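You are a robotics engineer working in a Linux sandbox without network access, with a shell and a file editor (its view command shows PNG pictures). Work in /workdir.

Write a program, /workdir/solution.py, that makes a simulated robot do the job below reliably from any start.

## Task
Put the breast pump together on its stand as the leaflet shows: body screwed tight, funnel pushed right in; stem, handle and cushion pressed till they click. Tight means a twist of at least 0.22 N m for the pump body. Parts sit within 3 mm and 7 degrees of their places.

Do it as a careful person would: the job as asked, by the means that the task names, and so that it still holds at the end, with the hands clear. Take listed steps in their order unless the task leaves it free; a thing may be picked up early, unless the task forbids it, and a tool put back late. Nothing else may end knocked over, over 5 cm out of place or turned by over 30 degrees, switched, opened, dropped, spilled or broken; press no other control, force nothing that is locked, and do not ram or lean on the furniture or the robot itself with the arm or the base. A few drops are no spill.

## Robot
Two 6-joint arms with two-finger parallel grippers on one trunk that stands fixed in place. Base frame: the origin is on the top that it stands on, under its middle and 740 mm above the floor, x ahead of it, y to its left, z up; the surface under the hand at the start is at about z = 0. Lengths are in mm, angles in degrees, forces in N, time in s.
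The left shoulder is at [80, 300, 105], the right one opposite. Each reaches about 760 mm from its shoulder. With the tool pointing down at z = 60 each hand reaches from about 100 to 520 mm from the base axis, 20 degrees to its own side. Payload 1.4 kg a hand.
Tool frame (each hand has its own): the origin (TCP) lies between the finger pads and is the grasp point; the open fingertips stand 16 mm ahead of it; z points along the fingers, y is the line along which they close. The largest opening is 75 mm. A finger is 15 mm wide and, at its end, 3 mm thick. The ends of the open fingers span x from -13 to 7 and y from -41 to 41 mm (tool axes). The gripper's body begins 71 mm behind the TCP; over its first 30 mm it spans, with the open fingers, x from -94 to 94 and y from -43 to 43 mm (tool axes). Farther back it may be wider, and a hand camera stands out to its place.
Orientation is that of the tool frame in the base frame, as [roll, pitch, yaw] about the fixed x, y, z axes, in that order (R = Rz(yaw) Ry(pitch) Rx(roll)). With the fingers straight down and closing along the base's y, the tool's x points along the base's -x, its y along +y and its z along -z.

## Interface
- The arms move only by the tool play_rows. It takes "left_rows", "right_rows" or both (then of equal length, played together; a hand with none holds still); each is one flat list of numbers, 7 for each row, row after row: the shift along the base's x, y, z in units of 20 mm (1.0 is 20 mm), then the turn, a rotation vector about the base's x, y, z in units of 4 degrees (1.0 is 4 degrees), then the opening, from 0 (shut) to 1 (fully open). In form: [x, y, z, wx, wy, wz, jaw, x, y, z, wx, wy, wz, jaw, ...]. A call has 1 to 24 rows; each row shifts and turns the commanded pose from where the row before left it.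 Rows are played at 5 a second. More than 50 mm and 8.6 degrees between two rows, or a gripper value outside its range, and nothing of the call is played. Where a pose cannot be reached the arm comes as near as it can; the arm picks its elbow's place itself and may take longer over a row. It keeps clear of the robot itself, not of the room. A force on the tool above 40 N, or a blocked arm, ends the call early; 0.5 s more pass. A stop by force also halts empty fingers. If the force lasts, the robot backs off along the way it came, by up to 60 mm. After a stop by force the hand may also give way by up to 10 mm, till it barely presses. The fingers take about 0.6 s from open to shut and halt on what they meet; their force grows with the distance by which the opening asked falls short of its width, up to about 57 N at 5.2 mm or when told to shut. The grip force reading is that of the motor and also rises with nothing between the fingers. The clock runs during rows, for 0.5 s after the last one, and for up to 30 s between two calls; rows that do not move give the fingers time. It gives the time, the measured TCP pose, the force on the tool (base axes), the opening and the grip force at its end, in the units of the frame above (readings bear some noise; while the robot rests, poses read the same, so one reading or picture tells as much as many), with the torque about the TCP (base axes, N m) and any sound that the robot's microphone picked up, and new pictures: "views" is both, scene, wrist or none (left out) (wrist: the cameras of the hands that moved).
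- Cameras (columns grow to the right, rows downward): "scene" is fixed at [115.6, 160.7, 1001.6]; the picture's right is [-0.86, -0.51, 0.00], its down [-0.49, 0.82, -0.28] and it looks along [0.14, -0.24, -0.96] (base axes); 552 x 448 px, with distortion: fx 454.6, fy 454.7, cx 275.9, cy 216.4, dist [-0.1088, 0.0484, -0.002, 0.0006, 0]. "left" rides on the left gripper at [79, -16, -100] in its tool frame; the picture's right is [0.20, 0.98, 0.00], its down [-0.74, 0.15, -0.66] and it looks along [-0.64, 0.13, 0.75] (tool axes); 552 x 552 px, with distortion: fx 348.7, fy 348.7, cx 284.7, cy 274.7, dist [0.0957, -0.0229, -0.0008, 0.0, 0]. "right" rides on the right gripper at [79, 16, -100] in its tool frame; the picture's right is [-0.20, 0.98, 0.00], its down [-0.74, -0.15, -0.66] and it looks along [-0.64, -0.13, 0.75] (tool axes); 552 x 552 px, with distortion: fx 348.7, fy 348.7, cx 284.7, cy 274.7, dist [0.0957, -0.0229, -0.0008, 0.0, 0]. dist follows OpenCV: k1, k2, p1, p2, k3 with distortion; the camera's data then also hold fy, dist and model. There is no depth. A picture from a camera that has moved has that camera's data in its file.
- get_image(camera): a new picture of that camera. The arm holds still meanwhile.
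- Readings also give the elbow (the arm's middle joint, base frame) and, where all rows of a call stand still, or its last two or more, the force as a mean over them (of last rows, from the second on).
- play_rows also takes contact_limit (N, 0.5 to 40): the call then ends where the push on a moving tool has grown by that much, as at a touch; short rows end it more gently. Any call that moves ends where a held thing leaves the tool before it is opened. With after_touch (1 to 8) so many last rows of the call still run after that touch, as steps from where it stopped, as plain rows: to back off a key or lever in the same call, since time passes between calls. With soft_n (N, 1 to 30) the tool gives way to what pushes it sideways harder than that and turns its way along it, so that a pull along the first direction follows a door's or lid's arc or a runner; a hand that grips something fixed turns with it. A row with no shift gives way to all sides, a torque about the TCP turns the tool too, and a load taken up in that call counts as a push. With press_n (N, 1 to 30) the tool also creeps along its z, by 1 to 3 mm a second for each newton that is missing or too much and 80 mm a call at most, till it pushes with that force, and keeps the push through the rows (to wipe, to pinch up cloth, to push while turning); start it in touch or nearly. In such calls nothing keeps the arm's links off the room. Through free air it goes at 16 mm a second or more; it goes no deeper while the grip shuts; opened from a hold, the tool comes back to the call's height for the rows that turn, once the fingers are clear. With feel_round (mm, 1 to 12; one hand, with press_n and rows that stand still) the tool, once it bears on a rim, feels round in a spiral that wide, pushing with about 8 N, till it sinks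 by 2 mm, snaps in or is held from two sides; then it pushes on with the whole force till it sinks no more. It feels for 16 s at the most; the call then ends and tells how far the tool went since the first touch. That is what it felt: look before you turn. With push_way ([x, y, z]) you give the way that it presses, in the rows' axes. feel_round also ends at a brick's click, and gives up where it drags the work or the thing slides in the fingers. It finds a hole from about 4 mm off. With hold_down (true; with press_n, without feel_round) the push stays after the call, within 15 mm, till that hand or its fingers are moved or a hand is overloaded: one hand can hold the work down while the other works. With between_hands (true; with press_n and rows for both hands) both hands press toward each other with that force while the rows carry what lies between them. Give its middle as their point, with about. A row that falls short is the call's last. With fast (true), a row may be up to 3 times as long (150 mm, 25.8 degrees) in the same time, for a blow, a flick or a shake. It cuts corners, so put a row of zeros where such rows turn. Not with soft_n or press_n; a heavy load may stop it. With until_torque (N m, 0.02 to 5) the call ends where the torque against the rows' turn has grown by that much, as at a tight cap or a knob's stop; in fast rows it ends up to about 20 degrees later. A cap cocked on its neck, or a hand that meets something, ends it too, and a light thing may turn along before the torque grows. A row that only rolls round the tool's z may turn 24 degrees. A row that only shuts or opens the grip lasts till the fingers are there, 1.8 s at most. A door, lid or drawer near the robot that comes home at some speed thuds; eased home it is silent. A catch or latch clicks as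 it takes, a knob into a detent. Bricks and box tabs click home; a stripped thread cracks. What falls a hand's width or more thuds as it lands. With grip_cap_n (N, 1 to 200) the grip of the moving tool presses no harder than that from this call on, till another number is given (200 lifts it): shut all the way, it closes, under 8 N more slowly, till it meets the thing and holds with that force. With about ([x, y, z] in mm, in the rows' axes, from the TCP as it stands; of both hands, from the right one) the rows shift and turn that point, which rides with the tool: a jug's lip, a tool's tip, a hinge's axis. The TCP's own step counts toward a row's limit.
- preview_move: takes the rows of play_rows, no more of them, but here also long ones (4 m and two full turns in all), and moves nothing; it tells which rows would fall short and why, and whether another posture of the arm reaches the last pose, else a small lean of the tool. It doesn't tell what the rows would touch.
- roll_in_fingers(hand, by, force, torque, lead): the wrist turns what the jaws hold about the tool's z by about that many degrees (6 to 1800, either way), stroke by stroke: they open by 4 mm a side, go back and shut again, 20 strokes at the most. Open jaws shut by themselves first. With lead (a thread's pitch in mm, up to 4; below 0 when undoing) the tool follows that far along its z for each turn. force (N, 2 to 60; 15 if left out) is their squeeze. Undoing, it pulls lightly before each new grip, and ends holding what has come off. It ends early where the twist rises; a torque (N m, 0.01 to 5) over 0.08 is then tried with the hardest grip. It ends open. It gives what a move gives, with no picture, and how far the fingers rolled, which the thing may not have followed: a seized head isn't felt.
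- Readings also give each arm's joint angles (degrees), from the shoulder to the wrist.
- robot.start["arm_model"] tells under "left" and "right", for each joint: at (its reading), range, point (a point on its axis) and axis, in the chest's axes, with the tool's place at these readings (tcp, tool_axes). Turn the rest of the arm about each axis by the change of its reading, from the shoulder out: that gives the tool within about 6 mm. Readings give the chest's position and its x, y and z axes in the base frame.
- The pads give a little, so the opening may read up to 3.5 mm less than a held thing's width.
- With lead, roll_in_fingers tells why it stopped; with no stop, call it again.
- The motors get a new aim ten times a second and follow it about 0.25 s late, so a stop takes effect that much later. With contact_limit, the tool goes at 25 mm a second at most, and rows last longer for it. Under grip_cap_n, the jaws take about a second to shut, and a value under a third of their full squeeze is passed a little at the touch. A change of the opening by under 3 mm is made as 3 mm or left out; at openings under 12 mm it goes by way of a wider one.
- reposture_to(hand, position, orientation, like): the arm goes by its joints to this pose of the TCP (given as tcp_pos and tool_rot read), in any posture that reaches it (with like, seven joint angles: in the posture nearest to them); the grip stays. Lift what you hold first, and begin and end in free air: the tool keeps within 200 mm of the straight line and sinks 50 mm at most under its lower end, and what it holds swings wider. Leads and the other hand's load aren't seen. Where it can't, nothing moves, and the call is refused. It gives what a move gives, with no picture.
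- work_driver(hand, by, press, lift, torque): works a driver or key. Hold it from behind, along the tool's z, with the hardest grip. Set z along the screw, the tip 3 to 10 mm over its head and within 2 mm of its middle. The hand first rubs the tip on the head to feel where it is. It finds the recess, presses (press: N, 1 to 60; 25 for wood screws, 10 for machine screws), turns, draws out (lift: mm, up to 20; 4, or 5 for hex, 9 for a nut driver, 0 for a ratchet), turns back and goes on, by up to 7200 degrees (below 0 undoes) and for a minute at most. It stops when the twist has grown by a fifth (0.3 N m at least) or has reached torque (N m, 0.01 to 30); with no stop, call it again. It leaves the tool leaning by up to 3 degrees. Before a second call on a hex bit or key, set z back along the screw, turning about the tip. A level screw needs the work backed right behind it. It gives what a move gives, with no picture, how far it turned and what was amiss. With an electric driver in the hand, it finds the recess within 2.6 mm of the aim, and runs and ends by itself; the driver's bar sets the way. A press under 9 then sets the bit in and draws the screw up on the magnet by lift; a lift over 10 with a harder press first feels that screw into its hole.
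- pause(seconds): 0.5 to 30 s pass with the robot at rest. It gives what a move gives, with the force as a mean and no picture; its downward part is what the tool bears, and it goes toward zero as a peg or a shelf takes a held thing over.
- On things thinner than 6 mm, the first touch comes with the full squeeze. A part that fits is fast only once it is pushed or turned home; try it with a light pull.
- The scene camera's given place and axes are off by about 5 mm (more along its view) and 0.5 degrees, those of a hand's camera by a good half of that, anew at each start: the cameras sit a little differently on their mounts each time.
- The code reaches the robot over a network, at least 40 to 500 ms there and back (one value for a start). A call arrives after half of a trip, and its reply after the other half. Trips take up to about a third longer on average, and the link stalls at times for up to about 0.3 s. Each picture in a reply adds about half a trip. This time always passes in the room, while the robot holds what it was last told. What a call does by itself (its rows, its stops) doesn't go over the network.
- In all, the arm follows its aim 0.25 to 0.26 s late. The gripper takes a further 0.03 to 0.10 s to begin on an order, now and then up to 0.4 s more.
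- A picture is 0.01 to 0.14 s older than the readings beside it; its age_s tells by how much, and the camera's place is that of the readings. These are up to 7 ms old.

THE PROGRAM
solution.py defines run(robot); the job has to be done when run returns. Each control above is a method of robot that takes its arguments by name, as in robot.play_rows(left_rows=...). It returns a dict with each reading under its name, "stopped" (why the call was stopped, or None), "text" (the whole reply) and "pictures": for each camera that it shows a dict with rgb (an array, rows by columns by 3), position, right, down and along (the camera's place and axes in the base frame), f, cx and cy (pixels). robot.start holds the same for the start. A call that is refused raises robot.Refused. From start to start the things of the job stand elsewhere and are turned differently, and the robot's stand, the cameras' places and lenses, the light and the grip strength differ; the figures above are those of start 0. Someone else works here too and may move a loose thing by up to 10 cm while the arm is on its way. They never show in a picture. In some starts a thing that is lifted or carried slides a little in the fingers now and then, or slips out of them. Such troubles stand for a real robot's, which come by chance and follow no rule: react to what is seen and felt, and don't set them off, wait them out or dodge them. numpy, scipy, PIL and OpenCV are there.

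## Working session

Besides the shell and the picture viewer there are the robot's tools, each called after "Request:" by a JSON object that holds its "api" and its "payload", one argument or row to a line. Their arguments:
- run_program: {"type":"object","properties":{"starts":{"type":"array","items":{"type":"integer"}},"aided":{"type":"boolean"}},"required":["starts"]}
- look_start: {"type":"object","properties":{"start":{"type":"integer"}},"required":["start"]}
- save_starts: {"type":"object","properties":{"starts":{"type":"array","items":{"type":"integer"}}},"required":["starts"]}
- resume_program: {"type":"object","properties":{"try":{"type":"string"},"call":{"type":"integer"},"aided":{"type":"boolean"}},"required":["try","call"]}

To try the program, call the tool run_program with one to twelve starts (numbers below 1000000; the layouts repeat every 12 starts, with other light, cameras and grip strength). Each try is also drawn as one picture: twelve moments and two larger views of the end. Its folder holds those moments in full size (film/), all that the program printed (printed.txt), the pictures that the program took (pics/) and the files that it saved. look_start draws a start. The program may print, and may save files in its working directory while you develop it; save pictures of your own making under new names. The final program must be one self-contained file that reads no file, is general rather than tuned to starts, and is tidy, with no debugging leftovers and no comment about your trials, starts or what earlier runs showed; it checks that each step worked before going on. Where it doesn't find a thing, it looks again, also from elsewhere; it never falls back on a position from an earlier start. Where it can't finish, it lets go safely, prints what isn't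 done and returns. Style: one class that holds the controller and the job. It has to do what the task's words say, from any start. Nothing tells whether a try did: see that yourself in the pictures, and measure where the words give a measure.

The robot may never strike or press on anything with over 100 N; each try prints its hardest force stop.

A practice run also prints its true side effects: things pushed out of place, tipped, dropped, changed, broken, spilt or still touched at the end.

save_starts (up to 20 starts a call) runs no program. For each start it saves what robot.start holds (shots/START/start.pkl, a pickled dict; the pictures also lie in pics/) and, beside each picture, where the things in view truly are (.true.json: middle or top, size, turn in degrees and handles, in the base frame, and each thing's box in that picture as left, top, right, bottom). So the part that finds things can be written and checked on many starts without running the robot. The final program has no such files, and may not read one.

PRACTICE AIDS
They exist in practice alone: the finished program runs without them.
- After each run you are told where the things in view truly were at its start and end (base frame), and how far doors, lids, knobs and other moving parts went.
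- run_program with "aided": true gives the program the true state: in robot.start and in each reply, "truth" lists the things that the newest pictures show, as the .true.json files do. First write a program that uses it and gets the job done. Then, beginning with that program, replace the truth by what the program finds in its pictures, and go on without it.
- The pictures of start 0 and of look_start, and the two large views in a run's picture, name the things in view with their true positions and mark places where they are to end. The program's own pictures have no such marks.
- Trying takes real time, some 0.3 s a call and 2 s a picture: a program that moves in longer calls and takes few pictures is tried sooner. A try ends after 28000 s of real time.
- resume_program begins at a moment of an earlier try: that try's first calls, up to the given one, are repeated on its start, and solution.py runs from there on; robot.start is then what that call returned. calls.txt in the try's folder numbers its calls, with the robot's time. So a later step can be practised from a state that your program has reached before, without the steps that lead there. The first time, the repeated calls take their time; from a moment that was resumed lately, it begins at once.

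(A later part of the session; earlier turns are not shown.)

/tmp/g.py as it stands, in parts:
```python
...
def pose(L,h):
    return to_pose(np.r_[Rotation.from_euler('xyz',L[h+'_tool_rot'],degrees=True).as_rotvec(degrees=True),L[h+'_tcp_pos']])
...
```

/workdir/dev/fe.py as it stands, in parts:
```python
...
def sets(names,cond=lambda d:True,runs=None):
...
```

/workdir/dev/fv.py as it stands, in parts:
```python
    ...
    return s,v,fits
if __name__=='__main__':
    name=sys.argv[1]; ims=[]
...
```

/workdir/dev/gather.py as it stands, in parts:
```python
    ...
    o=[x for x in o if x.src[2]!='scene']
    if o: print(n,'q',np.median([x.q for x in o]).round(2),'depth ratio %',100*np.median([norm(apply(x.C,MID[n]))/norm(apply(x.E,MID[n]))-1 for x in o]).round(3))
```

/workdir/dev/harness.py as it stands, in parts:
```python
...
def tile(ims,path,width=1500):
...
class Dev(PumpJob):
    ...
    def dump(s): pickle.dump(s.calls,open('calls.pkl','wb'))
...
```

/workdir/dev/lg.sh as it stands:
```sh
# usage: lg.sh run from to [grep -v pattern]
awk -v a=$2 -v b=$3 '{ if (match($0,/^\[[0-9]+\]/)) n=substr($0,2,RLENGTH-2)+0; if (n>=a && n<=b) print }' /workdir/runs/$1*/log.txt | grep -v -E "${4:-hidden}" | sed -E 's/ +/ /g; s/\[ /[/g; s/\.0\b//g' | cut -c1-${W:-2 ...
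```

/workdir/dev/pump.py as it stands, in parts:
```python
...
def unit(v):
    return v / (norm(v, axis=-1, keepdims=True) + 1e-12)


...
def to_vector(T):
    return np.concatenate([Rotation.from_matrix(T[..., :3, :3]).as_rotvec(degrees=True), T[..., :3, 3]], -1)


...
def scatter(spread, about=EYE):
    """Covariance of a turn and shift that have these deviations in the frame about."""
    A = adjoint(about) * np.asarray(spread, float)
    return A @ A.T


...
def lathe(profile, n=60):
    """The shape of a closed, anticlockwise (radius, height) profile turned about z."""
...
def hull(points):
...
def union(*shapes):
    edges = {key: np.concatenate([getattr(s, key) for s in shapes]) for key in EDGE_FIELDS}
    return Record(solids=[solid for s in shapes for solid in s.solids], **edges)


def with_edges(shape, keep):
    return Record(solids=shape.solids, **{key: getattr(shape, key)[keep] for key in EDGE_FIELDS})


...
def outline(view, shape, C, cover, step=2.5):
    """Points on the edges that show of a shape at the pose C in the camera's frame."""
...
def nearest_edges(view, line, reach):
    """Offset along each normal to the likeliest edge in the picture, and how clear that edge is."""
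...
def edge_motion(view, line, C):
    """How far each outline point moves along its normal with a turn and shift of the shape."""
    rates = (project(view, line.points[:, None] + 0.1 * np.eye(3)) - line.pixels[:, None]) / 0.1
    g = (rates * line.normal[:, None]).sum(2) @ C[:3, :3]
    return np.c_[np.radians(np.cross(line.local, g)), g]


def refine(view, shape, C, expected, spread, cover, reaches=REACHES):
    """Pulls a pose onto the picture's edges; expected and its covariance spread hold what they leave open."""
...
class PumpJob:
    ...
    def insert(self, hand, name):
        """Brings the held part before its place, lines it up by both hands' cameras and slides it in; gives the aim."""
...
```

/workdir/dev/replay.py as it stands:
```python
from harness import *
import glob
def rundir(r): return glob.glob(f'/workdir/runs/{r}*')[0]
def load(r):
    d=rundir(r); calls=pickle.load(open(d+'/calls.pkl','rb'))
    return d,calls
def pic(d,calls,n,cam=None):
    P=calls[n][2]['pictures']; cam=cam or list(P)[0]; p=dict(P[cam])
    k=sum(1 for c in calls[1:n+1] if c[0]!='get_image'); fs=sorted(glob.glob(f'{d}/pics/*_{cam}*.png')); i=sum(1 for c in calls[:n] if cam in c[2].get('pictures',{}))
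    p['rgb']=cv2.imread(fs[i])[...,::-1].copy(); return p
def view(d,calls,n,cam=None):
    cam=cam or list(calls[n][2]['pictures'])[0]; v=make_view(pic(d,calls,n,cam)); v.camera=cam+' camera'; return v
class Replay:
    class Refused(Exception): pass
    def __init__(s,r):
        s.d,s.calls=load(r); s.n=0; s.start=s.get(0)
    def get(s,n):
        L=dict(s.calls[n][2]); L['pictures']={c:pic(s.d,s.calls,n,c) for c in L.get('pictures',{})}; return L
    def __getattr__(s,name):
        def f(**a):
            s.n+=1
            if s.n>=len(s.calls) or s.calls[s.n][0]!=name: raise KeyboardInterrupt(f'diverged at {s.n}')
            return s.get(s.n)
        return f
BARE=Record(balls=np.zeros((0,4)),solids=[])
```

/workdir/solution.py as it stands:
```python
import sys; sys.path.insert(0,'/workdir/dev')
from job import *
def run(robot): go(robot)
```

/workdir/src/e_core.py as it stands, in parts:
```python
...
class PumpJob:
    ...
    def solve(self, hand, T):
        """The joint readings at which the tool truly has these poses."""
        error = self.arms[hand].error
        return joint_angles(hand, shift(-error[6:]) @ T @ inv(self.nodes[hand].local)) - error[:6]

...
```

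```bash
cd /workdir; W=170 sh dev/lg.sh 061_start102 560 806 'scene|stand' | head -150
```

```text
[561] right handle q0.53 s0.52 sur7 [0.7 -0. 0.1 2.1 0.1 0.2] d122 r-2 e[2.3 -2. -1.6] t0
[564] right handle q0.50 s0.60 sur6 [-0.3 0.4 -0.1 1.5 -0.8 -0.6] d116 r-1.7 e[2.3 -2.1 -1.6] t0
[567] gap 49
[569] F4 [0.5 -0.8 -1.6] off [0.1 0.7 -1.1] gap 59.4 | H [0.5 0.5 2.1] [-1.1 0.9 -0.8]
[570] F4 [0.3 1.8 0.5] off [-0.1 0. -1.3] gap 59.4 | H [0.5 0.6 2.9] [-1.2 0.9 -0.8]
[571] F4 [0.5 2. 0.9] off [-0.1 0. -1.3] gap 59.4 | H [-0.2 0. 2.4] [-1.2 0.9 -0.8]
[572] F8 [1. 2. -0.4] off [-0.2 -0.3 -1.5] gap 59.4 | H [0.1 -1.6 3.8] [-2.9 2.3 -1.3]
[573] F12 [0.9 2.8 2.4] off [-0.8 -1.3 -3. ] gap 59.4 | H [1. -2.2 3.9] [-4.1 2.9 -2. ]
[574] F16 [-2.1 9. 5. ] off [-0.4 -1.6 -3.3] gap 59.4 | H [3.3 -5.3 5.7] [-4.6 3.1 -2.2]
[575] F19 [-5. 7.8 7.9] off [0.4 -2.8 -3.5] gap 59.4 | H [1.8 -6.3 6.1] [-4. 2.9 -2.9]
[576] F22 [-7.3 13.2 12.9] off [0.9 -3.2 -3.6] gap 59.4 | H [2.8 -11.4 8.9] [-4.2 3.2 -3.4]
[577] F24 [-6.2 12.9 11.9] off [1.3 -3.5 -3.8] gap 59 | H [5.2 -9.8 9. ] [-4.1 3.1 -3.4]
[578] F26 [-7.8 16.6 15.7] off [1.8 -3.7 -4.1] gap 59 | H [4.5 -11.9 10.3] [-4.2 3.3 -3.4]
[584] left body q0.60 s0.43 sur2 [-0.1 -0.5 0.2 0.9 1. 0.1] d221 r0.8 e[0.8 -0.4 -1.7] t0
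[584] left funnel q0.70 s0.89 sur4 [-0.6 -0.3 -0.1 -2.3 -1. -1.1] d171 r-0.7 e[1.4 1.4 1.4] t55
[584] PLACE funnel [True] [1.2 0.7 1.2] true [288, 258, 164] z[112, 217] t55 y7 err [0.6 -0.4 -0.2] t55.3 y14
[585] CHECKPOINT mount funnel cpu 76
[591] left cushion q0.72 s0.93 sur14 [-0. -0.3 0.7 -3.1 -0.4 4.1] d202 r-5 e[-0.5 -4.1 -0.9] t0
[591] GRASP cushion left cost 2.1 lean 21 
[593] left cushion q0.73 s0.93 sur11 [-0.4 0. 0.3 -2.9 -0.9 2.7] d168 r-4 e[0.2 -3.3 -0.4] t0
[596] left cushion q0.72 s0.99 sur7 [-0.3 -0.3 0.2 -2. -1.4 1.5] d143 r-2.9 e[0.1 -2.6 -0. ] t0
[598] gap 55.4
[600] left cushion q0.62 s0.92 sur1 [-1.3 -2.5 0.5 3. 0.2 -2. ] d141 r3 e[-0.3 -1.9 2.3] t0
[603] left body q0.53 s0.39 sur4 [-0.1 -0. 0.2 1.6 -1.4 0.1] d231 r0.3 e[1.4 -0.2 -1.7] t0
[603] left funnel q0.58 s0.71 sur4 [0.1 0.2 -0.1 -1.1 -0.8 1.4] d180 r-1.9 e[0.7 -1. -0.7] t55
[603] left cushion q0.64 s0.90 sur7 [0.3 0.4 4.3 -0.3 0.3 -0.3] d143 r0.1 e[2.4 -2. -2.1] t55
[606] right body q0.70 s0.36 sur2 [0.3 0.1 -0.1 0.6 1.6 0. ] d224 r0.3 e[1. -0.8 -1.7] t0
[606] right funnel q0.64 s0.52 sur1 [-0.1 -0.4 -0. 0.1 0.2 -0.3] d248 r0 e[0.8 -1.1 -0.6] t55
[606] right cushion q0.55 s0.64 sur1 [0.2 0. -0.2 -0.9 -0.2 0.5] d273 r-0.2 e[2.4 -2.1 -1.9] t55
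[609] left body q0.61 s0.44 sur2 [-0. -0.2 0.4 0.8 -0.1 -0.1] d219 r0.4 e[1.5 -1. -1.7] t0
[609] left funnel q0.61 s0.65 sur3 [-0.1 0.1 0.2 -0.8 -0.7 1. ] d169 r-1.4 e[1. -1.2 -0.7] t55
[609] left cushion q0.63 s0.91 sur10 [0.8 0.4 2.8 0.2 0.5 -0.5] d142 r0.6 e[1.8 -2.1 -1.3] t54
[610] right body q0.70 s0.38 sur1 [0.1 0.2 -0.1 -0.4 0.6 0. ] d223 r0.4 e[1.5 -1.1 -1.7] t0
[610] right funnel q0.62 s0.52 sur0 [0.1 -0.3 0. 0.2 0. -0. ] d248 r-0.1 e[1. -1.2 -0.7] t55
[610] right cushion q0.59 s0.49 sur0 [0.3 0.1 -0.2 -0.1 -0.2 0.2] d267 r-0.1 e[1.8 -2.1 -1.4] t54
[615] left body q0.65 s0.50 sur1 [-0. -0.1 0.3 0.7 0.3 -0.5] d210 r0.8 e[1.5 -1.1 -1.7] t0
[615] left funnel q0.62 s0.59 sur3 [-0.3 0.4 -0.2 -0.8 -0.7 0.5] d161 r-0.9 e[0.9 -1.4 -0.6] t55
[615] left cushion q0.62 s0.92 sur9 [1. 0.5 2.1 0.2 0.5 -0.4] d142 r0.6 e[1.3 -2.1 -1.4] t55
[616] right body q0.69 s0.38 sur1 [0.1 0.1 -0.1 -0.4 0.5 -0. ] d223 r0.4 e[1.5 -1.3 -1.7] t0
[616] right funnel q0.59 s0.52 sur0 [-0.1 -0.2 0. -0. -0. -0. ] d248 r-0 e[1. -1.4 -0.6] t55
[616] right cushion q0.67 s0.37 sur0 [0.1 0.1 0.1 -0.3 -0. 0.2] d260 r-0 e[1.3 -2.1 -1.4] t55
[616] in cushion 6 [0.9 6.2 0.1] F [-0.4 0.9 0.7] gap 43.6
[631] left funnel q0.47 s0.32 sur10 [-1.7 0.1 -0.1 0.3 0.6 0.7] d169 r0.4 e[2. -2.4 -0.6] t58
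[631] left funnel q0.49 s0.33 sur3 [-1.6 0.7 -0.1 -0.7 1.3 0.3] d169 r0.6 e[2. -2.4 -0.6] t58
[631] left funnel q0.47 s0.43 sur0 [0.5 -0.1 -0. -2.1 2.8 4.2] d169 r-3.6 e[2. -2.4 -0.6] t58
[631] left cushion q0.57 s0.92 sur10 [5. -1.9 -0.4 -3.4 5. 5.5] d154 r-4.8 e[3.9 -8.3 1.9] t51
[632] GRASP handle right cost 0.9 lean 63 
[635] right handle q0.50 s0.55 sur13 [1.2 0.1 0.2 2.3 -0.7 1.6] d118 r-2.6 e[1.9 -1.6 -1.6] t0
[639] right handle q0.46 s0.60 sur16 [-0.9 0.3 0.6 3. -0. -0.4] d121 r-2.8 e[1.9 -1.6 -1.5] t0
[639] right handle q0.46 s0.60 sur11 [-1. 0.3 0.6 3.2 -0.1 -0.5] d121 r-3 e[1.9 -1.6 -1.5] t0
[639] right handle q0.47 s0.61 sur0 [-1.1 0.3 0.5 3.7 -0.1 -0.6] d121 r-3.5 e[1.9 -1.6 -1.5] t0
[646] gap 49
[648] F4 [0. -0.4 -0.3] off [-0.7 -0.2 -0.5] gap 32.8 | H [-5.5 -7.1 0.6] [-1. 1.2 -0.7]
[649] F4 [-0.5 -0.4 0.3] off [-0.7 -0.2 -0.6] gap 32.8 | H [-2.4 -2.1 0.7] [-0.9 1.1 -0.5]
[650] F4 [-1.2 -0.6 0.1] off [-0.7 -0.2 -0.6] gap 32.8 | H [-1.8 -3. -0.4] [-0.9 1.1 -0.5]
[651] F8 [-0.2 1.6 1.2] off [-1.8 -2.3 -0.1] gap 32.8 | H [1.5 -0.5 3.3] [-1.7 2.2 -0.5]
[652] F12 [-2.4 6.6 5. ] off [-1.1 -3.5 -0.4] gap 32.4 | H [-0.7 -7.2 0.7] [-2.9 2.4 -1. ]
[653] F16 [-2.8 6.5 5.1] off [-1.1 -3.9 -0.6] gap 32.4 | H [-0.8 -11.7 2.5] [-3. 3.1 -1.7]
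[654] F19 [-4.8 9.3 7.8] off [-1.1 -4. -0.8] gap 32.4 | H [6.2 -8.1 9.4] [-3.7 3.3 -1.9]
[655] F22 [-5.9 12.7 8.9] off [-1. -4.6 -0.4] gap 32.4 | H [4.6 -12.8 7.4] [-3.8 3.6 -2.2]
[656] F24 [-6. 15.8 12. ] off [-0.9 -5.1 -0.5] gap 32.4 | H [5.6 -12.3 9. ] [-4.2 3.3 -2.4]
[657] F26 [-7.1 15.2 12. ] off [-0.5 -5.6 -0.7] gap 32.4 | H [5.7 -13.1 12.4] [-4.7 3.4 -2.5]
[658] F28 [-8.1 18. 13.2] off [-0.4 -6.2 -0.5] gap 32 | H [2.7 -19. 9. ] [-4.6 3.4 -2.6]
[659] F30 [-8.2 20.9 15.7] off [-0.1 -6.7 -0.6] gap 32 | H [3.8 -18.8 10.5] [-4.9 3.1 -2.9]
[660] F32 [-8.9 21.1 16.7] off [0.8 -7.4 -0.3] gap 32 | H [3.3 -21. 11.2] [-4.5 2.9 -3.4]
[661] F34 [-10.5 22.2 18. ] off [1. -7.7 -0.5] gap 32 | H [7.1 -19.6 15.8] [-5. 2.9 -3.6]
[667] left funnel q0.51 s0.37 sur1 [-0.7 0.2 -0.4 -1.5 0.1 0.8] d180 r-1.2 e[2.1 -1.1 -0.8] t58
[667] left cushion q0.53 s0.99 sur16 [3.6 -0.6 -0.2 -3.1 2.2 3.7] d163 r-4.3 e[2.8 -5.1 1.1] t51
[667] PLACE cushion [True] [1.8 1.8 2.6] true [276, 285, 178] z[140, 217] t51 y13 err [0. -2.9 0.7] t54 y14
[667] TROUBLE the cushion is not home [('mount', 1961)]
[672] left funnel q0.48 s0.37 sur2 [-0.4 0.1 0. 1.1 -0.5 0.6] d200 r0.2 e[0.2 0.1 -1.3] t58
[672] left funnel q0.50 s0.37 sur2 [-0.6 0. -0. 1.2 -0.8 0.8] d200 r-0 e[0.2 0.1 -1.3] t58
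[672] left funnel q0.48 s0.44 sur0 [0.7 0.9 -0.4 -2.6 -0.5 1. ] d200 r-2.2 e[0.2 0.1 -1.3] t58
[672] left cushion q0.63 s1.00 sur6 [2.8 1. 0. -1.9 1.2 1.4] d184 r-1.8 e[0.4 -2.9 0.8] t51
[672] PLACE cushion [True] [2.9 2.6 4.7] true [276, 285, 178] z[140, 217] t51 y13 err [-0.8 -2.2 0.7] t51.7 y14
[676] left funnel q0.49 s0.42 sur2 [-0.1 0.6 0.1 -0.9 0.3 0.3] d170 r-0.3 e[0.6 0.3 -1.2] t58
[676] left cushion q0.43 s0.93 sur19 [2. -1.2 -0.1 -1.8 1.7 1.9] d154 r-2.2 e[2.5 -4.3 0.9] t51
[676] left cushion q0.58 s0.93 sur4 [5.3 0.1 1.1 -3.6 2.9 3.7] d154 r-4.2 e[2.5 -4.3 0.9] t51
[677] GRASP handle right cost 0.9 lean 63 
[680] right handle q0.53 s0.52 sur26 [0.7 0.3 0.1 5.1 0.5 0.2] d120 r-4.5 e[-0.3 0.6 -1.3] t0
[680] right handle q0.54 s0.52 sur22 [0.7 0.4 -0. 5.3 0.5 0.3] d120 r-4.8 e[-0.3 0.6 -1.3] t0
[683] right handle q0.47 s0.64 sur9 [-0.4 0.8 0.4 2.5 -0.5 0.8] d119 r-2.4 e[1. 0.1 -1.6] t0
[683] right handle q0.47 s0.64 sur6 [-0.4 0.8 0.4 2.6 -0.5 0.8] d119 r-2.5 e[1. 0.1 -1.6] t0
[683] right handle q0.48 s0.64 sur0 [-0.5 0.8 0.3 3.2 -0.6 0.6] d119 r-3.1 e[1. 0.1 -1.6] t0
[689] gap 49
[691] F4 [-0.5 -1.1 -1. ] off [-1.9 -1. -0.1] gap 32.8 | H [1.9 1.8 1.8] [-2.1 1.1 -0.5]
[692] F4 [-0.7 -0.6 -0.4] off [-1.9 -1. -0.2] gap 32.8 | H [1.6 1.6 1.1] [-2.2 1.1 -0.5]
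[693] F4 [-0.6 -0.4 0.4] off [-1.9 -1. -0.2] gap 32.8 | H [2.5 1.7 1.4] [-2.2 1.1 -0.5]
[694] F8 [0.3 -0.1 0.2] off [-2.3 -1.8 -0.5] gap 32.8 | H [0.6 -1.8 2. ] [-3.6 2.2 -0.8]
[695] F12 [-0.3 2.2 1.7] off [-2. -2.8 -1.4] gap 32.8 | H [1.4 -1.4 3.1] [-4.7 4.3 -1.2]
[696] F16 [-1.6 5.4 4.8] off [-1.3 -3.7 -1.9] gap 32.8 | H [3.6 -2.8 6.6] [-5.2 4.6 -1.7]
[697] F19 [-2.8 10.7 6.7] off [0.1 -4.1 -2.3] gap 32 | H [4.5 -5.2 7.6] [-5.2 4.8 -1.7]
[698] F22 [-3.3 11.8 7.6] off [0.7 -4.9 -3.5] gap 32 | H [0.9 -12.2 6.4] [-5.5 4.6 -2.3]
[699] F24 [-4.5 12.9 10. ] off [0.8 -5. -3.9] gap 31.7 | H [6. -9.6 9.1] [-6. 4.9 -2.4]
[700] F26 [-3.5 11.3 10.4] off [0.8 -4.9 -4.5] gap 31.7 | H [2.6 -14.2 6.4] [-6. 5.1 -2.6]
[701] F28 [-3.6 10.7 8.7] off [1. -4.5 -4.7] gap 31.7 | H [3.9 -13.1 7.8] [-6.4 5.6 -2.6]
[702] F30 [-5.5 16.9 11.5] off [1.6 -4.8 -4.9] gap 31.7 | H [5.2 -12.3 11.3] [-6. 6. -2.8]
[703] F32 [-4.4 12.2 9.1] off [1.8 -5.7 -4.9] gap 31.3 | H [6.7 -12.5 11.2] [-6.6 6.3 -3. ]
[704] F34 [-4.4 17.5 11.3] off [1.6 -6.3 -5. ] gap 31.3 | H [3.4 -18.5 10.3] [-7. 6.6 -3.4]
[710] left funnel q0.52 s0.53 sur6 [-0.3 0.1 -0.5 -2.4 -2.9 -0.7] d178 r-1.5 e[1.3 0.9 -1.3] t58
[710] left cushion q0.40 s0.99 sur12 [-0.5 -0.4 -0.1 -0. 3.6 2. ] d161 r-0.3 e[2.8 -9.3 1.5] t51
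[710] left cushion q0.40 s0.99 sur2 [0.1 -0.2 -1. 0.2 4. 1.7] d161 r0.1 e[2.8 -9.3 1.5] t51
[710] left cushion q0.40 s0.99 sur0 [0. -0.1 -1.7 0.1 4. 1.8] d161 r0 e[2.8 -9.3 1.5] t51
[712] left funnel q0.56 s0.32 sur3 [-0.6 0.7 0. -0.1 0.7 0.5] d216 r0.2 e[-0.1 -1.5 -0.9] t58
[712] left cushion q0.60 s1.00 sur7 [4.5 1.1 0.8 -4.4 5.1 5.3] d200 r-5.3 e[3.1 -8.7 1.4] t51
[712] PLACE cushion [False, True] [4.9 4. 4.4] true [275, 287, 178] z[138, 218] t51 y6 err [-0.8 -3.7 -0.4] t51.4 y13
[712] TROUBLE the cushion is not home [('mount', 1961)]
[717] left funnel q0.53 s0.51 sur3 [-0.8 0.4 0. -0.6 -0.9 -0. ] d202 r-0.3 e[0.1 -0.9 -1. ] t58
[717] left cushion q0.64 s0.98 sur1 [0.7 -0.2 -0.1 -0.2 0.3 2.1] d184 r-1.5 e[-0.8 -3.7 -0.4] t51
[717] PLACE cushion [True] [4.8 5.9 5.1] true [275, 287, 178] z[138, 218] t51 y6 err [-1.5 -2.3 0.6] t50.9 y13
[720] left funnel q0.59 s0.37 sur6 [-1.2 -0.3 -0.1 0.1 -1.5 -0.5] d170 r0.1 e[0. -0.9 -1. ] t58
[720] left cushion q0.36 s0.92 sur30 [-0.7 0. 0.4 0.6 3.9 0.7] d154 r1.4 e[2.9 -8.7 1.2] t51
[720] left cushion q0.58 s0.92 sur9 [5. 0.2 0.4 -3.3 5.9 5.9] d154 r-4.3 e[2.9 -8.7 1.2] t51
[723] GRASP handle right cost 0.9 lean 63 
[726] right handle q0.55 s0.51 sur5 [-0.1 -0.7 -0.1 2.2 0.6 -0.2] d119 r-1.9 e[-0.1 -1. -1.4] t0
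[729] right handle q0.50 s0.62 sur4 [-0.6 0.4 0.3 1.3 0.2 0.3] d119 r-1.1 e[0.5 -1.4 -1.5] t0
[735] gap 49.3
[737] F4 [1.2 1. 0.5] off [-1. -1.7 -0.1] gap 32.8 | H [-2.4 -1.7 0.4] [-1.8 1.6 -0.7]
[738] F4 [-0.4 2.8 2.8] off [-0.9 -2.1 -0.4] gap 32.4 | H [-1.9 -3.8 -0.9] [-1.8 1.4 -0.8]
[739] F4 [-0.1 1.8 2.3] off [-0.1 -2.5 -0.4] gap 32.4 | H [-1.5 -3.9 0.4] [-1.7 1.1 -1. ]
[740] F8 [-2.4 5.7 4.7] off [0.3 -3.6 -1. ] gap 32.4 | H [0.3 -3.9 2.1] [-2.1 1.1 -1.6]
[741] F12 [-4.5 6.8 5.6] off [0.8 -4.2 -0.9] gap 32 | H [-0.4 -8. 2.2] [-2.5 1.2 -1.9]
[742] F16 [-3.5 8.7 6. ] off [0.8 -4.6 -1.2] gap 32 | H [-0.4 -9.4 3.2] [-3.1 1.2 -2.5]
[743] F19 [-2.4 10.3 7.8] off [0.5 -4.5 -2.7] gap 31.7 | H [4.7 -8.6 7.4] [-4.3 2.4 -2.7]
[744] F22 [-3.1 12.5 8.3] off [1.6 -4.7 -3.4] gap 31.3 | H [2.1 -11.7 4. ] [-4.4 2.5 -3. ]
[745] F24 [-5. 15.4 10.8] off [2.4 -4.8 -3.9] gap 31.3 | H [2. -15.6 7.1] [-4.7 3.1 -3.4]
[746] F26 [-4.2 15.7 11.2] off [2.9 -5.5 -4.2] gap 30.6 | H [3.2 -14.9 10.8] [-5. 3.2 -3.7]
[747] F28 [-5.3 13.6 10.1] off [3.7 -6.2 -4.7] gap 31 | H [6.8 -11.8 12.3] [-5. 3. -3.7]
[748] F30 [-6.6 18. 12.5] off [3.5 -7.1 -4.7] gap 31 | H [5.8 -15.6 11. ] [-5.5 2.7 -4. ]
[749] F32 [-6.8 21.4 14.7] off [4.2 -7.5 -5. ] gap 31 | H [7.1 -16. 12.8] [-5.9 2.6 -4. ]
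[750] F34 [-8.6 21.6 15. ] off [5. -7.6 -4.9] gap 31 | H [5.7 -21.6 12.9] [-5.3 2.7 -4.5]
[756] left funnel q0.59 s0.30 sur3 [-0.5 1.2 0.4 0.7 0. 0.5] d179 r0.7 e[-0.3 -1.3 -1.2] t58
[756] left cushion q0.57 s0.98 sur5 [-1.4 0.1 -0.5 -3.4 -1.9 2.4] d165 r-4.3 e[2.6 -2. -1.1] t58
[756] PLACE cushion [True] [1.5 0.7 1. ] true [278, 281, 180] z[137, 223] t58 y-8 err [0.5 -2.2 -0.6] t57.2 y13
[756] TROUBLE the cushion is not home [('mount', 1961)]
[761] left funnel q0.47 s0.34 sur3 [0.4 0.4 0.1 0.9 0.7 0.6] d203 r0.4 e[1.1 -0.4 -1.3] t58
[761] left funnel q0.49 s0.34 sur2 [0.6 0.2 0. 1.2 0.9 0.8] d203 r0.4 e[1.1 -0.4 -1.3] t58
[761] left funnel q0.52 s0.34 sur0 [1.3 -1. 0.7 1.8 1.3 2.3] d203 r-1 e[1.1 -0.4 -1.3] t58
[761] left cushion q0.66 s0.97 sur2 [-0.1 0.3 -0.2 -1.6 -1.2 0.7] d187 r-2 e[0.9 -2.1 -0.5] t58
[761] PLACE cushion [True] [2.4 0.4 1.1] true [278, 281, 180] z[137, 223] t58 y-8 err [0.5 -2.6 -0.4] t57.1 y13
[764] left funnel q0.47 s0.43 sur2 [-0.5 0.6 0.1 -0.9 -0.2 0.4] d168 r-0.5 e[1.6 -0.2 -1.2] t58
[764] left funnel q0.48 s0.43 sur1 [-0.3 0.9 -0. -1.1 -0.2 0.3] d168 r-0.4 e[1.6 -0.2 -1.2] t58
[764] left funnel q0.53 s0.44 sur1 [-0.3 0.7 -1.5 -2.8 -1. 2.8] d168 r-3.6 e[1.6 -0.2 -1.2] t58
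[764] left cushion q0.56 s0.94 sur8 [-1.1 -0.2 0.5 -2.7 -1.6 1.7] d153 r-3.4 e[2.7 -1.8 -1. ] t58
[766] GRASP handle right cost 0.9 lean 63 
[769] right handle q0.53 s0.54 sur14 [1.1 -0.3 -0.2 2.2 -2.6 0.2] d122 r-2.9 e[2.2 -0.5 -1.4] t0
[772] right handle q0.50 s0.60 sur7 [-0.3 0.3 0.4 1.7 -1.3 -0. ] d118 r-1.9 e[1.4 -0.7 -1.5] t0
[780] gap 49
[782] F4 [-0.2 0.1 0.4] off [-0.4 -0.4 0. ] gap 32.8 | H [-1.8 -3.3 0.1] [-1.2 1. -0.6]
[783] F4 [-0.9 -0.7 -1.3] off [-0.5 -0.2 0.5] gap 32.8 | H [-1.5 -2.9 -0.1] [-1.2 1.1 -0.6]
```

```bash
cd /workdir; cat dev/fits.py; cat dev/res.sh; python3 - <<'E'
import sys; sys.path.insert(0,'dev')
from harness import *
import glob
fs=['061_start105/fits/479_handle','061_start105/fits/492_handle','061_start105/fits/508_handle','061_start92/fits/473_handle','061_start92/fits/490_handle','061_start102/fits/680_handle']
ims=[cv2.resize(cv2.imread(f'runs/{f}.png')[...,::-1],None,fx=1.6,fy=1.6,interpolation=cv2.INTER_NEAREST) for f in fs]
tile(ims,'pics/m.png')
E
```

```text
import sys,glob,cv2; sys.path.insert(0,'/workdir/dev')
from harness import tile
run=glob.glob(f'/workdir/runs/{sys.argv[1]}*')[0]; lo,hi=int(sys.argv[2]),int(sys.argv[3]); names=sys.argv[4:]
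fs=[f for f in sorted(glob.glob(run+'/fits/*.png')) if lo<=int(f.split('/')[-1].split('_')[0])<=hi and (not names or any(n in f.split('/')[-1] for n in names))]
tile([cv2.imread(f)[...,::-1] for f in fs[:24]],'/workdir/pics/m.png',1500); print(len(fs))
# res.sh RUN CK step...   writes a stub that goes on from a checkpoint
R=$1; K=$2; shift; shift
cat > /workdir/solution.py <<X
import sys; sys.path.insert(0,'/workdir/dev')
from job import *
def f(s):
    for n in '$*'.split():
        s.attempt(s.mount,n) if n in PARTS else s.attempt(getattr(s,n))
    s.withdraw()
def run(robot): go(robot, ck='/workdir/runs/$R/ck$K.pkl', f=f)
X
```

View /workdir/pics/m.png

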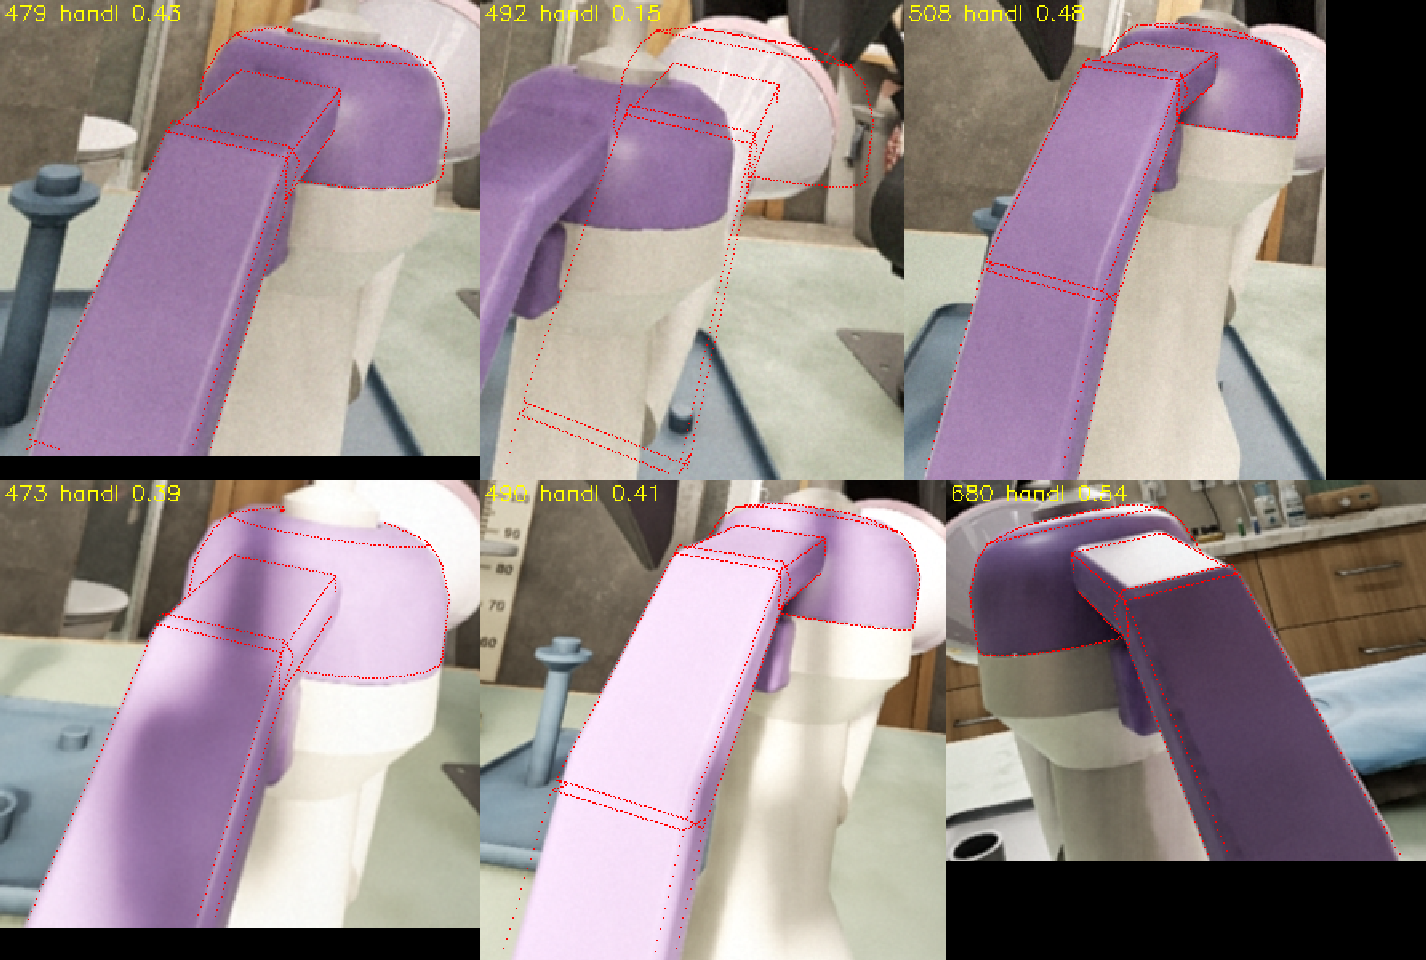

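```bash
cd /workdir; cat src/b_shapes.py | sed -n 1,110p; cat dev/fitset.py dev/fe.py; ls dev/fs_*
```

```text
# ---------------------------------------------------------------- shapes
# A shape is a set of edges (ends a and b, normals n1 and n2 of the faces beside them) and of solids.

FIELD_PAD, FIELD_SCALE = 70, 4


def lathe(profile, n=60):
    """The shape of a closed, anticlockwise (radius, height) profile turned about z."""
    p = np.array(profile, float)
    following = np.roll(p, -1, 0)
    face = (p[:, 0] > 0) | (following[:, 0] > 0)
    normal = unit((following - p)[:, ::-1] * (1, -1))
    before = np.roll(normal, 1, 0)
    t, half = np.arange(n) * 2 * np.pi / n, np.pi / n

    def ring(rows, a):
        return np.stack([rows[:, :1] * np.cos(a), rows[:, :1] * np.sin(a), rows[:, 1:] + 0 * a], -1).reshape(-1, 3)

    corner, wall = p[:, 0] > 0, face & (np.abs(normal[:, 0]) > 0.02)
    mask = np.zeros(((p.max(0)[::-1] + (2 * FIELD_PAD, FIELD_PAD)) * FIELD_SCALE).astype(int), np.uint8)
    cv2.fillPoly(mask, [np.round((p + (0, FIELD_PAD)) * FIELD_SCALE).astype(np.int32)], 1)
    outside, inside = (cv2.distanceTransform(area, cv2.DIST_L2, 0) for area in (1 - mask, mask))
    field = (outside - inside) / FIELD_SCALE
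    a = np.r_[ring(p[corner], t - half), ring(p[wall], t)]
    return Record(a=a, b=np.r_[ring(p[corner], t + half), ring(following[wall], t)],
                  n1=np.r_[ring(before[corner], t), ring(normal[wall], t - half)],
                  n2=np.r_[ring(normal[corner], t), ring(normal[wall], t + half)],
                  sharp=np.r_[np.repeat((normal * before).sum(1)[corner] < 0.85, n), np.zeros(wall.sum() * n, bool)],
                  solids=[(EYE, Record(walls=np.c_[p, following][face], field=field, low=a.min(0), high=a.max(0)))])


def hull(points):
    points = np.array(points, float)
    mesh, rows = ConvexHull(points), {}
    for f, (corners, neighbours) in enumerate(zip(mesh.simplices, mesh.neighbors)):
        for k, g in enumerate(neighbours):
            n1, n2 = mesh.equations[f, :3], mesh.equations[g, :3]
            if g > f and n1 @ n2 < 0.9999:
                i, j = sorted((corners[k - 1], corners[k - 2]))
                rows[i, j] = points[i], points[j], n1, n2
    a, b, n1, n2 = np.array([rows[key] for key in sorted(rows)]).transpose(1, 0, 2)
    solid = Record(planes=np.unique(mesh.equations.round(6), axis=0), low=points.min(0), high=points.max(0))
    return Record(a=a, b=b, n1=n1, n2=n2, sharp=(n1 * n2).sum(1) < 0.85, solids=[(EYE, solid)])


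def prism(section, half_width):
    return hull([(x, s * half_width, z) for x, z in section for s in (-1, 1)])


def box(x0, x1, half_width, z0, z1):
    return prism([(x0, z0), (x1, z0), (x1, z1), (x0, z1)], half_width)


def bar(start, end, thickness, half_width):
    start, end = np.array(start, float), np.array(end, float)
    side = unit(end - start)[::-1] * (-1, 1) * thickness / 2
    return prism([start - side, end - side, end + side, start + side], half_width)


def moved(shape, T):
    back = np.linalg.inv(T[:3, :3])
    return Record(a=apply(T, shape.a), b=apply(T, shape.b), n1=unit(shape.n1 @ back), n2=unit(shape.n2 @ back),
                  sharp=shape.sharp, solids=[(T @ frame, solid) for frame, solid in shape.solids])


EDGE_FIELDS = ('a', 'b', 'n1', 'n2', 'sharp')


def union(*shapes):
    edges = {key: np.concatenate([getattr(s, key) for s in shapes]) for key in EDGE_FIELDS}
    return Record(solids=[solid for s in shapes for solid in s.solids], **edges)


def with_edges(shape, keep):
    return Record(solids=shape.solids, **{key: getattr(shape, key)[keep] for key in EDGE_FIELDS})


def unseen(shape):
    """A shape that takes up room but has no edges to look for."""
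    return with_edges(shape, slice(0))


def jaws(gap):
    sections = [[(x, gap / 2 + pad_flare(z) + y, z) for x in (front, back) for y in (0, thick)]
                for z, front, back, thick in FINGER]
    finger = union(*[hull(a + b) for a, b in zip(sections, sections[1:])])
    finger.sharp[:] = False
    finger = with_edges(finger, (finger.a[:, 2] != finger.b[:, 2]) | (finger.a[:, 2] > 15))
    return union(finger, moved(finger, np.diag([1.0, -1, 1, 1])))


def skin(shape, pitch=7.0):
    """Points spread over the edges of a shape."""
    points = np.concatenate([shape.a + (shape.b - shape.a) * s for s in np.linspace(0, 1, 9)])
    return points[np.unique(np.round(points / pitch), axis=0, return_index=True)[1]]


def distance(solids, points):
    """Signed distance from each point to the nearest solid, up to FIELD_PAD."""
    best = np.full(len(points), float(FIELD_PAD))
    for frame, solid in solids:
        centre, size = apply(frame, (solid.low + solid.high) / 2), np.abs(frame[:3, :3]) @ (solid.high - solid.low) / 2
        near = np.arange(len(points))
        for k in (1, 0, 2):
            near = near[np.abs(points[near, k] - centre[k]) < size[k] + FIELD_PAD - 1]
        p = apply(inv(frame), points[near])
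        if hasattr(solid, 'planes'):
            d = (p @ solid.planes[:, :3].T + solid.planes[:, 3]).max(1)
        else:
            rows, columns = solid.field.shape
# replays runs and stores the inputs of every first fit
from job import *
from replay import Replay
class G(Job):
    def say(s,*a): pass
    def ck(s,*a): pass
    def fit(s,view,name):
        C,J=s.relative(name,view.camera); f=PumpJob.fit(s,view,name)
        if f and view.camera!='scene camera' and not any(d['n']==s.n and d['name']==name for d in s.data[-6:]):
            s.data.append(dict(n=s.n,name=name,C=C,spread=J@s.cov@J.T,cover=s.cover(view,name),cam=s.where(view.camera),camera=view.camera,truth=truth_of(s.last,name),parent=s.nodes[name].parent,seated=list(s.seated),shape=s.shape(name) if s.shape(name) is not SHAPES[name] else None,q=f.quality,sur=f.surprise,pose=f.pose))
        return f
    def search(s,v): PumpJob.search(s,v)
for r in sys.argv[1:]:
    os.makedirs('/tmp/fs'+r,exist_ok=True); os.chdir('/tmp/fs'+r)
    R=Replay(r); s=G(R); s.data=[]
    try: s.run()
    except KeyboardInterrupt as e: print(r,e)
    for d in s.data:
        d['cover'].solids=[(T,next((n,i) for n in SHAPES for i,(_,x) in enumerate(SHAPES[n].solids) if x is so)) for T,so in d['cover'].solids]
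        if d['shape']: d['shape']=d['shape'].solids[0][0]
    pickle.dump(s.data,open(f'/workdir/dev/fs_{r}.pkl','wb')); print(r,len(s.data),s.n)
from replay import *
def sets(names,cond=lambda d:True,runs=None):
    for f in sorted(glob.glob('/workdir/dev/fs_*.pkl')):
        r=f.split('fs_')[1][:-4]
        if runs and not any(x in r for x in runs): continue
        dd,calls=load(r)
        for d in pickle.load(open(f,'rb')):
            if d['name'] in names and cond(d):
                d['run']=r; d['view']=view(dd,calls,d['n']); d['cover'].solids=[(T,SHAPES[n].solids[i][1]) for T,(n,i) in d['cover'].solids]
                yield d
def fit(view,shape,C,spread,cover):
    line = outline(view, shape, C, cover, step=4)
    if line.shown < 0.3 or line.weight.sum() < 8: return None
    motion = edge_motion(view, line, C)
    blur = np.sqrt(np.percentile((motion @ spread * motion).sum(1), 90))
    poses = [C] + [T for _, T in (slide(view, shape, C, 3 * blur + 3, cover) if blur > 1.5 else ())]
    for variance, axis in zip(*map(np.transpose, np.linalg.eigh(spread[:2, :2]))):
        if variance > 7 ** 2:
            poses += [C @ to_pose(k * spread[:, :2] @ axis / np.sqrt(variance)) for k in (-2.6, -1.3, 1.3, 2.6)]
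    firmness = np.linalg.inv(spread + scatter((0.5,) * 6))
    fits = [refine(view, shape, T, C, 4 * spread + scatter((1.5, 1.5, 1.5, 1, 1, 1)), cover) for T in poses]
    for f in fits:
        miss = to_vector(inv(C) @ f.pose); f.surprise = miss @ firmness @ miss
    return max(fits, key=lambda f: f.quality * min(1, f.shown / line.shown + 0.2) - 0.002 * min(f.surprise, 50))
dev/fs_058_start80.pkl
dev/fs_058_start81.pkl
dev/fs_058_start82.pkl
dev/fs_058_start83.pkl
dev/fs_058_start84.pkl
dev/fs_058_start85.pkl
dev/fs_058_start86.pkl
dev/fs_058_start87.pkl
dev/fs_058_start88.pkl
dev/fs_058_start89.pkl
dev/fs_058_start90.pkl
dev/fs_058_start91.pkl
```

```bash
cd /workdir/dev; (python3 fitset.py 061_start92 061_start102 &  python3 fitset.py 061_start105 061_start97; wait); cat > hm.py <<'E'
from fe import *
D=list(sets(['handle']))
for d in D: d['close']=norm(d['pose'][:3,3])<140 and 'handle' in d['seated']
print(len(D),sum(d['close'] for d in D))
pickle.dump([{**d,'cover':d['cover']} for d in D][:0],open('/tmp/x.pkl','wb'))
for k in (True,False):
    q=np.array([d['q'] for d in D if d['close']==k]); print(k,np.percentile(q,[0,5,25,50,75]).round(2))
E
python3 - <<'E'
import numpy as np; np.set_printoptions(precision=2)
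exec(open('hm.py').read().replace('.round(2)','.round(2).tolist()'))
E
```

```text
trouble: the handle is not where it was
061_start92 214 516
trouble: the handle is not where it was
trouble: the handle is not where it was
061_start105 205 534
061_start97 213 632
284 30
True [0.24, 0.27, 0.41, 0.43, 0.47]
False [0.22, 0.44, 0.54, 0.59, 0.63]Traceback (most recent call last):
  File "/workdir/dev/fitset.py", line 16, in <module>
    try: s.run()
         ~~~~~^^
  File "/workdir/dev/pump.py", line 1999, in run
    self.attempt(*steps[0][1:])
    ~~~~~~~~~~~~^^^^^^^^^^^^^^^
  File "/workdir/dev/job.py", line 26, in attempt
    super().attempt(step,*a); label=' '.join([step.__name__,*a]); s.show(); s.done=getattr(s,'done',[])+[label]; s.ck(label)
    ~~~~~~~~~~~~~~~^^^^^^^^^
  File "/workdir/dev/pump.py", line 1986, in attempt
    self.glance()
    ~~~~~~~~~~~^^
  File "/workdir/dev/pump.py", line 1377, in glance
    self.survey()
    ~~~~~~~~~~~^^
  File "/workdir/dev/pump.py", line 1353, in survey
    self.search(self.picture(camera), max(0.48 - 0.01 * k, 0.4))
    ~~~~~~~~~~~^^^^^^^^^^^^^^^^^^^^^^^^^^^^^^^^^^^^^^^^^^^^^^^^^
TypeError: G.search() takes 2 positional arguments but 3 were given
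```

```bash
cd /workdir/dev; sed -i 's/def search(s,v): PumpJob.search(s,v)/def search(s,v,*a): PumpJob.search(s,v,*a)/' fitset.py; cat > hm.py <<'E'
from fe import *
np.set_printoptions(precision=2)
D=list(sets(['handle']))
for d in D: d['close']=norm(d['pose'][:3,3])<140 and 'handle' in d['seated']
D=[d for d in D if d['q']>0.3]
CL=[d for d in D if d['close']]; OT=[d for d in D if not d['close']][::4]
CAP=[(21.8, 0), (24.5, 0), (24.5, 10.7), (22.3, 16.6), (19.5, 19.8), (12.4, 21.8), (9.9, 21.8),(9.9, 19), (21.8, 9)]
def rod(start,end,th,hw,ch,ends):
    start,end=np.array(start,float),np.array(end,float); side=unit(end-start)[::-1]*(-1,1)
    pts=[((p+side*a*t)[0],s*w,(p+side*a*t)[1]) for p in(start,end) for a in(-1,1) for s in(-1,1) for t,w in([(th/2,hw-ch),(th/2-ch,hw)] if ch else [(th/2,hw)])]
    sh=hull(pts)
    if not ends: sh=with_edges(sh,norm(sh.a-sh.b,axis=1)>np.hypot(*(end-start))-.01 if 0 else np.abs(unit(sh.b-sh.a)@np.insert(unit(end-start),1,0))>.99)
    return sh
def model(x,ch=0,ends=True,sharp=True):
    r=[rod((22.5,x[0]),(x[1],x[2]),x[3],x[4],ch,ends),rod((x[5],x[6]),(x[7],x[8]),x[9],x[10],ch,ends),rod((x[7],x[8]),(x[11],x[12]),x[9],x[10],ch,ends)]
    if not sharp:
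        for s in r: s.sharp[:]=False
    return union(lathe(CAP),*r)
X=np.array([12.1,43.5,5,6.3,9,41.5,7.9,58.8,-22.4,5.7,9,65.9,-80.7])
def ev(sh,S):
    q=[];dz=[]
    for d in S:
        f=refine(d['view'],sh,d['pose'],d['C'],4*d['spread']+scatter((1.5,1.5,1.5,1,1,1)),d['cover'],(3.5,2.5,1.8,1.5,1.5)); q.append(f.quality); dz.append(norm(f.pose[:3,3])-norm(d['C'][:3,3]))
    return np.array(q),np.array(dz)
def rep(tag,sh):
    o=[]
    for S in(CL,OT):
        q,dz=ev(sh,S); o+= [f'{q.mean():.3f} min {q.min():.2f} dz {np.median(dz):.1f}']
    print(tag,*o,sep=' | ',flush=True)
if __name__=='__main__':
    rep('old',SHAPES['handle']); rep('same',model(X)); rep('noends',model(X,0,False)); rep('nosharp',model(X,0,True,False))
    for ch in(.5,1,1.5): rep(f'ch{ch} noends',model(X,ch,False)); rep(f'ch{ch} nosharp',model(X,ch,True,False));  rep(f'ch{ch} noends nosharp',model(X,ch,False,False))
E
time python3 hm.py
```

```text
old | 0.448 min 0.35 dz -2.2 | 0.587 min 0.43 dz -0.3
same | 0.448 min 0.35 dz -2.2 | 0.587 min 0.43 dz -0.3
noends | 0.527 min 0.43 dz -2.2 | 0.619 min 0.49 dz -0.2
nosharp | 0.510 min 0.43 dz -2.2 | 0.611 min 0.43 dz -0.3
ch0.5 noends | 0.463 min 0.37 dz -3.7 | 0.584 min 0.36 dz -0.3
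ch0.5 nosharp | 0.477 min 0.37 dz -3.1 | 0.598 min 0.36 dz -0.3
ch0.5 noends nosharp | 0.528 min 0.42 dz -2.7 | 0.624 min 0.43 dz -0.3
ch1 noends | 0.352 min 0.25 dz -2.6 | 0.540 min 0.24 dz -0.4
ch1 nosharp | 0.411 min 0.31 dz -1.6 | 0.578 min 0.21 dz -0.3
ch1 noends nosharp | 0.466 min 0.35 dz -2.0 | 0.602 min 0.33 dz -0.3
ch1.5 noends | 0.283 min 0.20 dz -1.5 | 0.522 min 0.18 dz -0.4
ch1.5 nosharp | 0.355 min 0.24 dz -1.1 | 0.569 min 0.30 dz -0.3
ch1.5 noends nosharp | 0.395 min 0.27 dz -1.1 | 0.589 min 0.36 dz -0.3
real	1m25.651s
user	1m12.727s
sys	0m8.188s
```

```bash
cd /workdir/dev; cat > hm2.py <<'E'
from hm import *
import multiprocessing as mp
# joint linear estimate of the lever's parameters from the residuals, with a free pose per picture
S=CL+[d for d in D if not d['close']][::2]
x=X.copy()
for it in range(3):
    sh=model(x,0,False); shs=[model(x+0.2*np.eye(13)[k],0,False) for k in range(13)]
    H=np.eye(13)/1.5**2; b=-(x-X)/1.5**2; qs=[]
    for d in S:
        v=d['view']; sp=4*d['spread']+scatter((1.5,1.5,1.5,1,1,1))
        f=refine(v,sh,d['pose'],d['C'],sp,d['cover'],(3.5,2.5,1.8,1.5)); C=d['pose']=f.pose; qs.append(f.quality)
        l=outline(v,sh,C,d['cover']); off,clear=nearest_edges(v,l,2.5); J=edge_motion(v,l,C)
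        # nearest edge and share for each outline point
        ab=sh.b-sh.a; t=np.clip(((l.local[:,None]-sh.a)*ab).sum(2)/(ab*ab).sum(1),0,1); dist=norm(sh.a+t[...,None]*ab-l.local[:,None],axis=2); e=dist.argmin(1); t=t[np.arange(len(e)),e][:,None]
        G=np.zeros((len(e),13))
        for k,s2 in enumerate(shs):
            assert len(s2.a)==len(sh.a)
            G[:,k]=(((s2.a[e]*(1-t)+s2.b[e]*t)-l.local)*J[:,3:]).sum(1)/0.2
        w=0.05*l.weight*clear/(1+(off/0.9)**2)**2
        A=np.c_[J,G]; N=A.T@(A*w[:,None]); r=A.T@(w*off); Fi=np.linalg.inv(sp); N[:6,:6]+=Fi; r[:6]+=Fi@to_vector(inv(C)@d['C'])
        K=N[6:,:6]@np.linalg.inv(N[:6,:6]); H+=N[6:,6:]-K@N[:6,6:]; b+=r[6:]-K@r[:6]
    x=x+2*np.linalg.solve(H,b); print(np.mean(qs[:len(CL)]).round(3),np.mean(qs[len(CL):]).round(3),x.round(2).tolist(),flush=True)
rep('new',model(x,0,False))
E
time python3 hm2.py
```

```text
0.528 0.616 [12.37, 43.57, 5.21, 6.24, 9.38, 41.51, 7.91, 57.92, -21.43, 5.67, 9.43, 65.22, -80.78]
0.562 0.641 [12.54, 43.63, 5.38, 6.25, 9.39, 41.68, 8.0, 57.87, -20.82, 5.68, 9.41, 65.23, -80.78]
0.588 0.646 [12.59, 43.64, 5.41, 6.28, 9.4, 41.72, 8.02, 57.76, -20.41, 5.69, 9.42, 65.11, -80.8]
Still running in the background as job /tmp/bash_jobs.1000/e2b157a60f30 (pid 17415).
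```

```bash
sleep 20; cat /tmp/bash_jobs.1000/e2b157a60f30/stdout /tmp/bash_jobs.1000/e2b157a60f30/stderr; uptime; free -m; cd /workdir; grep -n "bar(" src/*.py
```

```text
0.528 0.616 [12.37, 43.57, 5.21, 6.24, 9.38, 41.51, 7.91, 57.92, -21.43, 5.67, 9.43, 65.22, -80.78]
0.562 0.641 [12.54, 43.63, 5.38, 6.25, 9.39, 41.68, 8.0, 57.87, -20.82, 5.68, 9.41, 65.23, -80.78]
0.588 0.646 [12.59, 43.64, 5.41, 6.28, 9.4, 41.72, 8.02, 57.76, -20.41, 5.69, 9.42, 65.11, -80.8]
 20:36:54 up 23:55,  0 users,  load average: 2.41, 2.35, 1.62
               total        used        free      shared  buff/cache   available
Mem:            3984        3903          81          13          56          81
Swap:              0           0           0
src/b_shapes.py:54:def bar(start, end, thickness, half_width):
src/c_things.py:45:                    bar((22.5, 12.1), (43.5, 5), 6.3, 9), bar((41.5, 7.9), (58.8, -22.4), 5.7, 9),
src/c_things.py:46:                    bar((58.8, -22.4), (65.9, -80.7), 5.7, 9)),
```

```bash
cat /tmp/bash_jobs.1000/e2b157a60f30/stdout; cat /tmp/bash_jobs.1000/e2b157a60f30/rc 2>/dev/null || kill -- -$(cat /tmp/bash_jobs.1000/e2b157a60f30/pid); sleep 1; free -m; cd /workdir; sed -n 50,60p src/b_shapes.py; sed -n 42,47p src/c_things.py
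```

```text
0.528 0.616 [12.37, 43.57, 5.21, 6.24, 9.38, 41.51, 7.91, 57.92, -21.43, 5.67, 9.43, 65.22, -80.78]
0.562 0.641 [12.54, 43.63, 5.38, 6.25, 9.39, 41.68, 8.0, 57.87, -20.82, 5.68, 9.41, 65.23, -80.78]
0.588 0.646 [12.59, 43.64, 5.41, 6.28, 9.4, 41.72, 8.02, 57.76, -20.41, 5.69, 9.42, 65.11, -80.8]
137
               total        used        free      shared  buff/cache   available
Mem:            3984         314        3748          13          92        3670
Swap:              0           0           0
def box(x0, x1, half_width, z0, z1):
    return prism([(x0, z0), (x1, z0), (x1, z1), (x0, z1)], half_width)


def bar(start, end, thickness, half_width):
    start, end = np.array(start, float), np.array(end, float)
    side = unit(end - start)[::-1] * (-1, 1) * thickness / 2
    return prism([start - side, end - side, end + side, start + side], half_width)


def moved(shape, T):
                   (5.2, 33), (0, 33)]),
    'handle': union(lathe([(21.8, 0), (24.5, 0), (24.5, 10.7), (22.3, 16.6), (19.5, 19.8), (12.4, 21.8), (9.9, 21.8),
                           (9.9, 19), (21.8, 9)]),
                    bar((22.5, 12.1), (43.5, 5), 6.3, 9), bar((41.5, 7.9), (58.8, -22.4), 5.7, 9),
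                    bar((58.8, -22.4), (65.9, -80.7), 5.7, 9)),
    'funnel': lathe([(8.2, 0), (10.7, 0), (10.7, 25.5), (13.2, 25.5), (13.2, 47.6), (29.8, 67.1), (29.8, 70),
```

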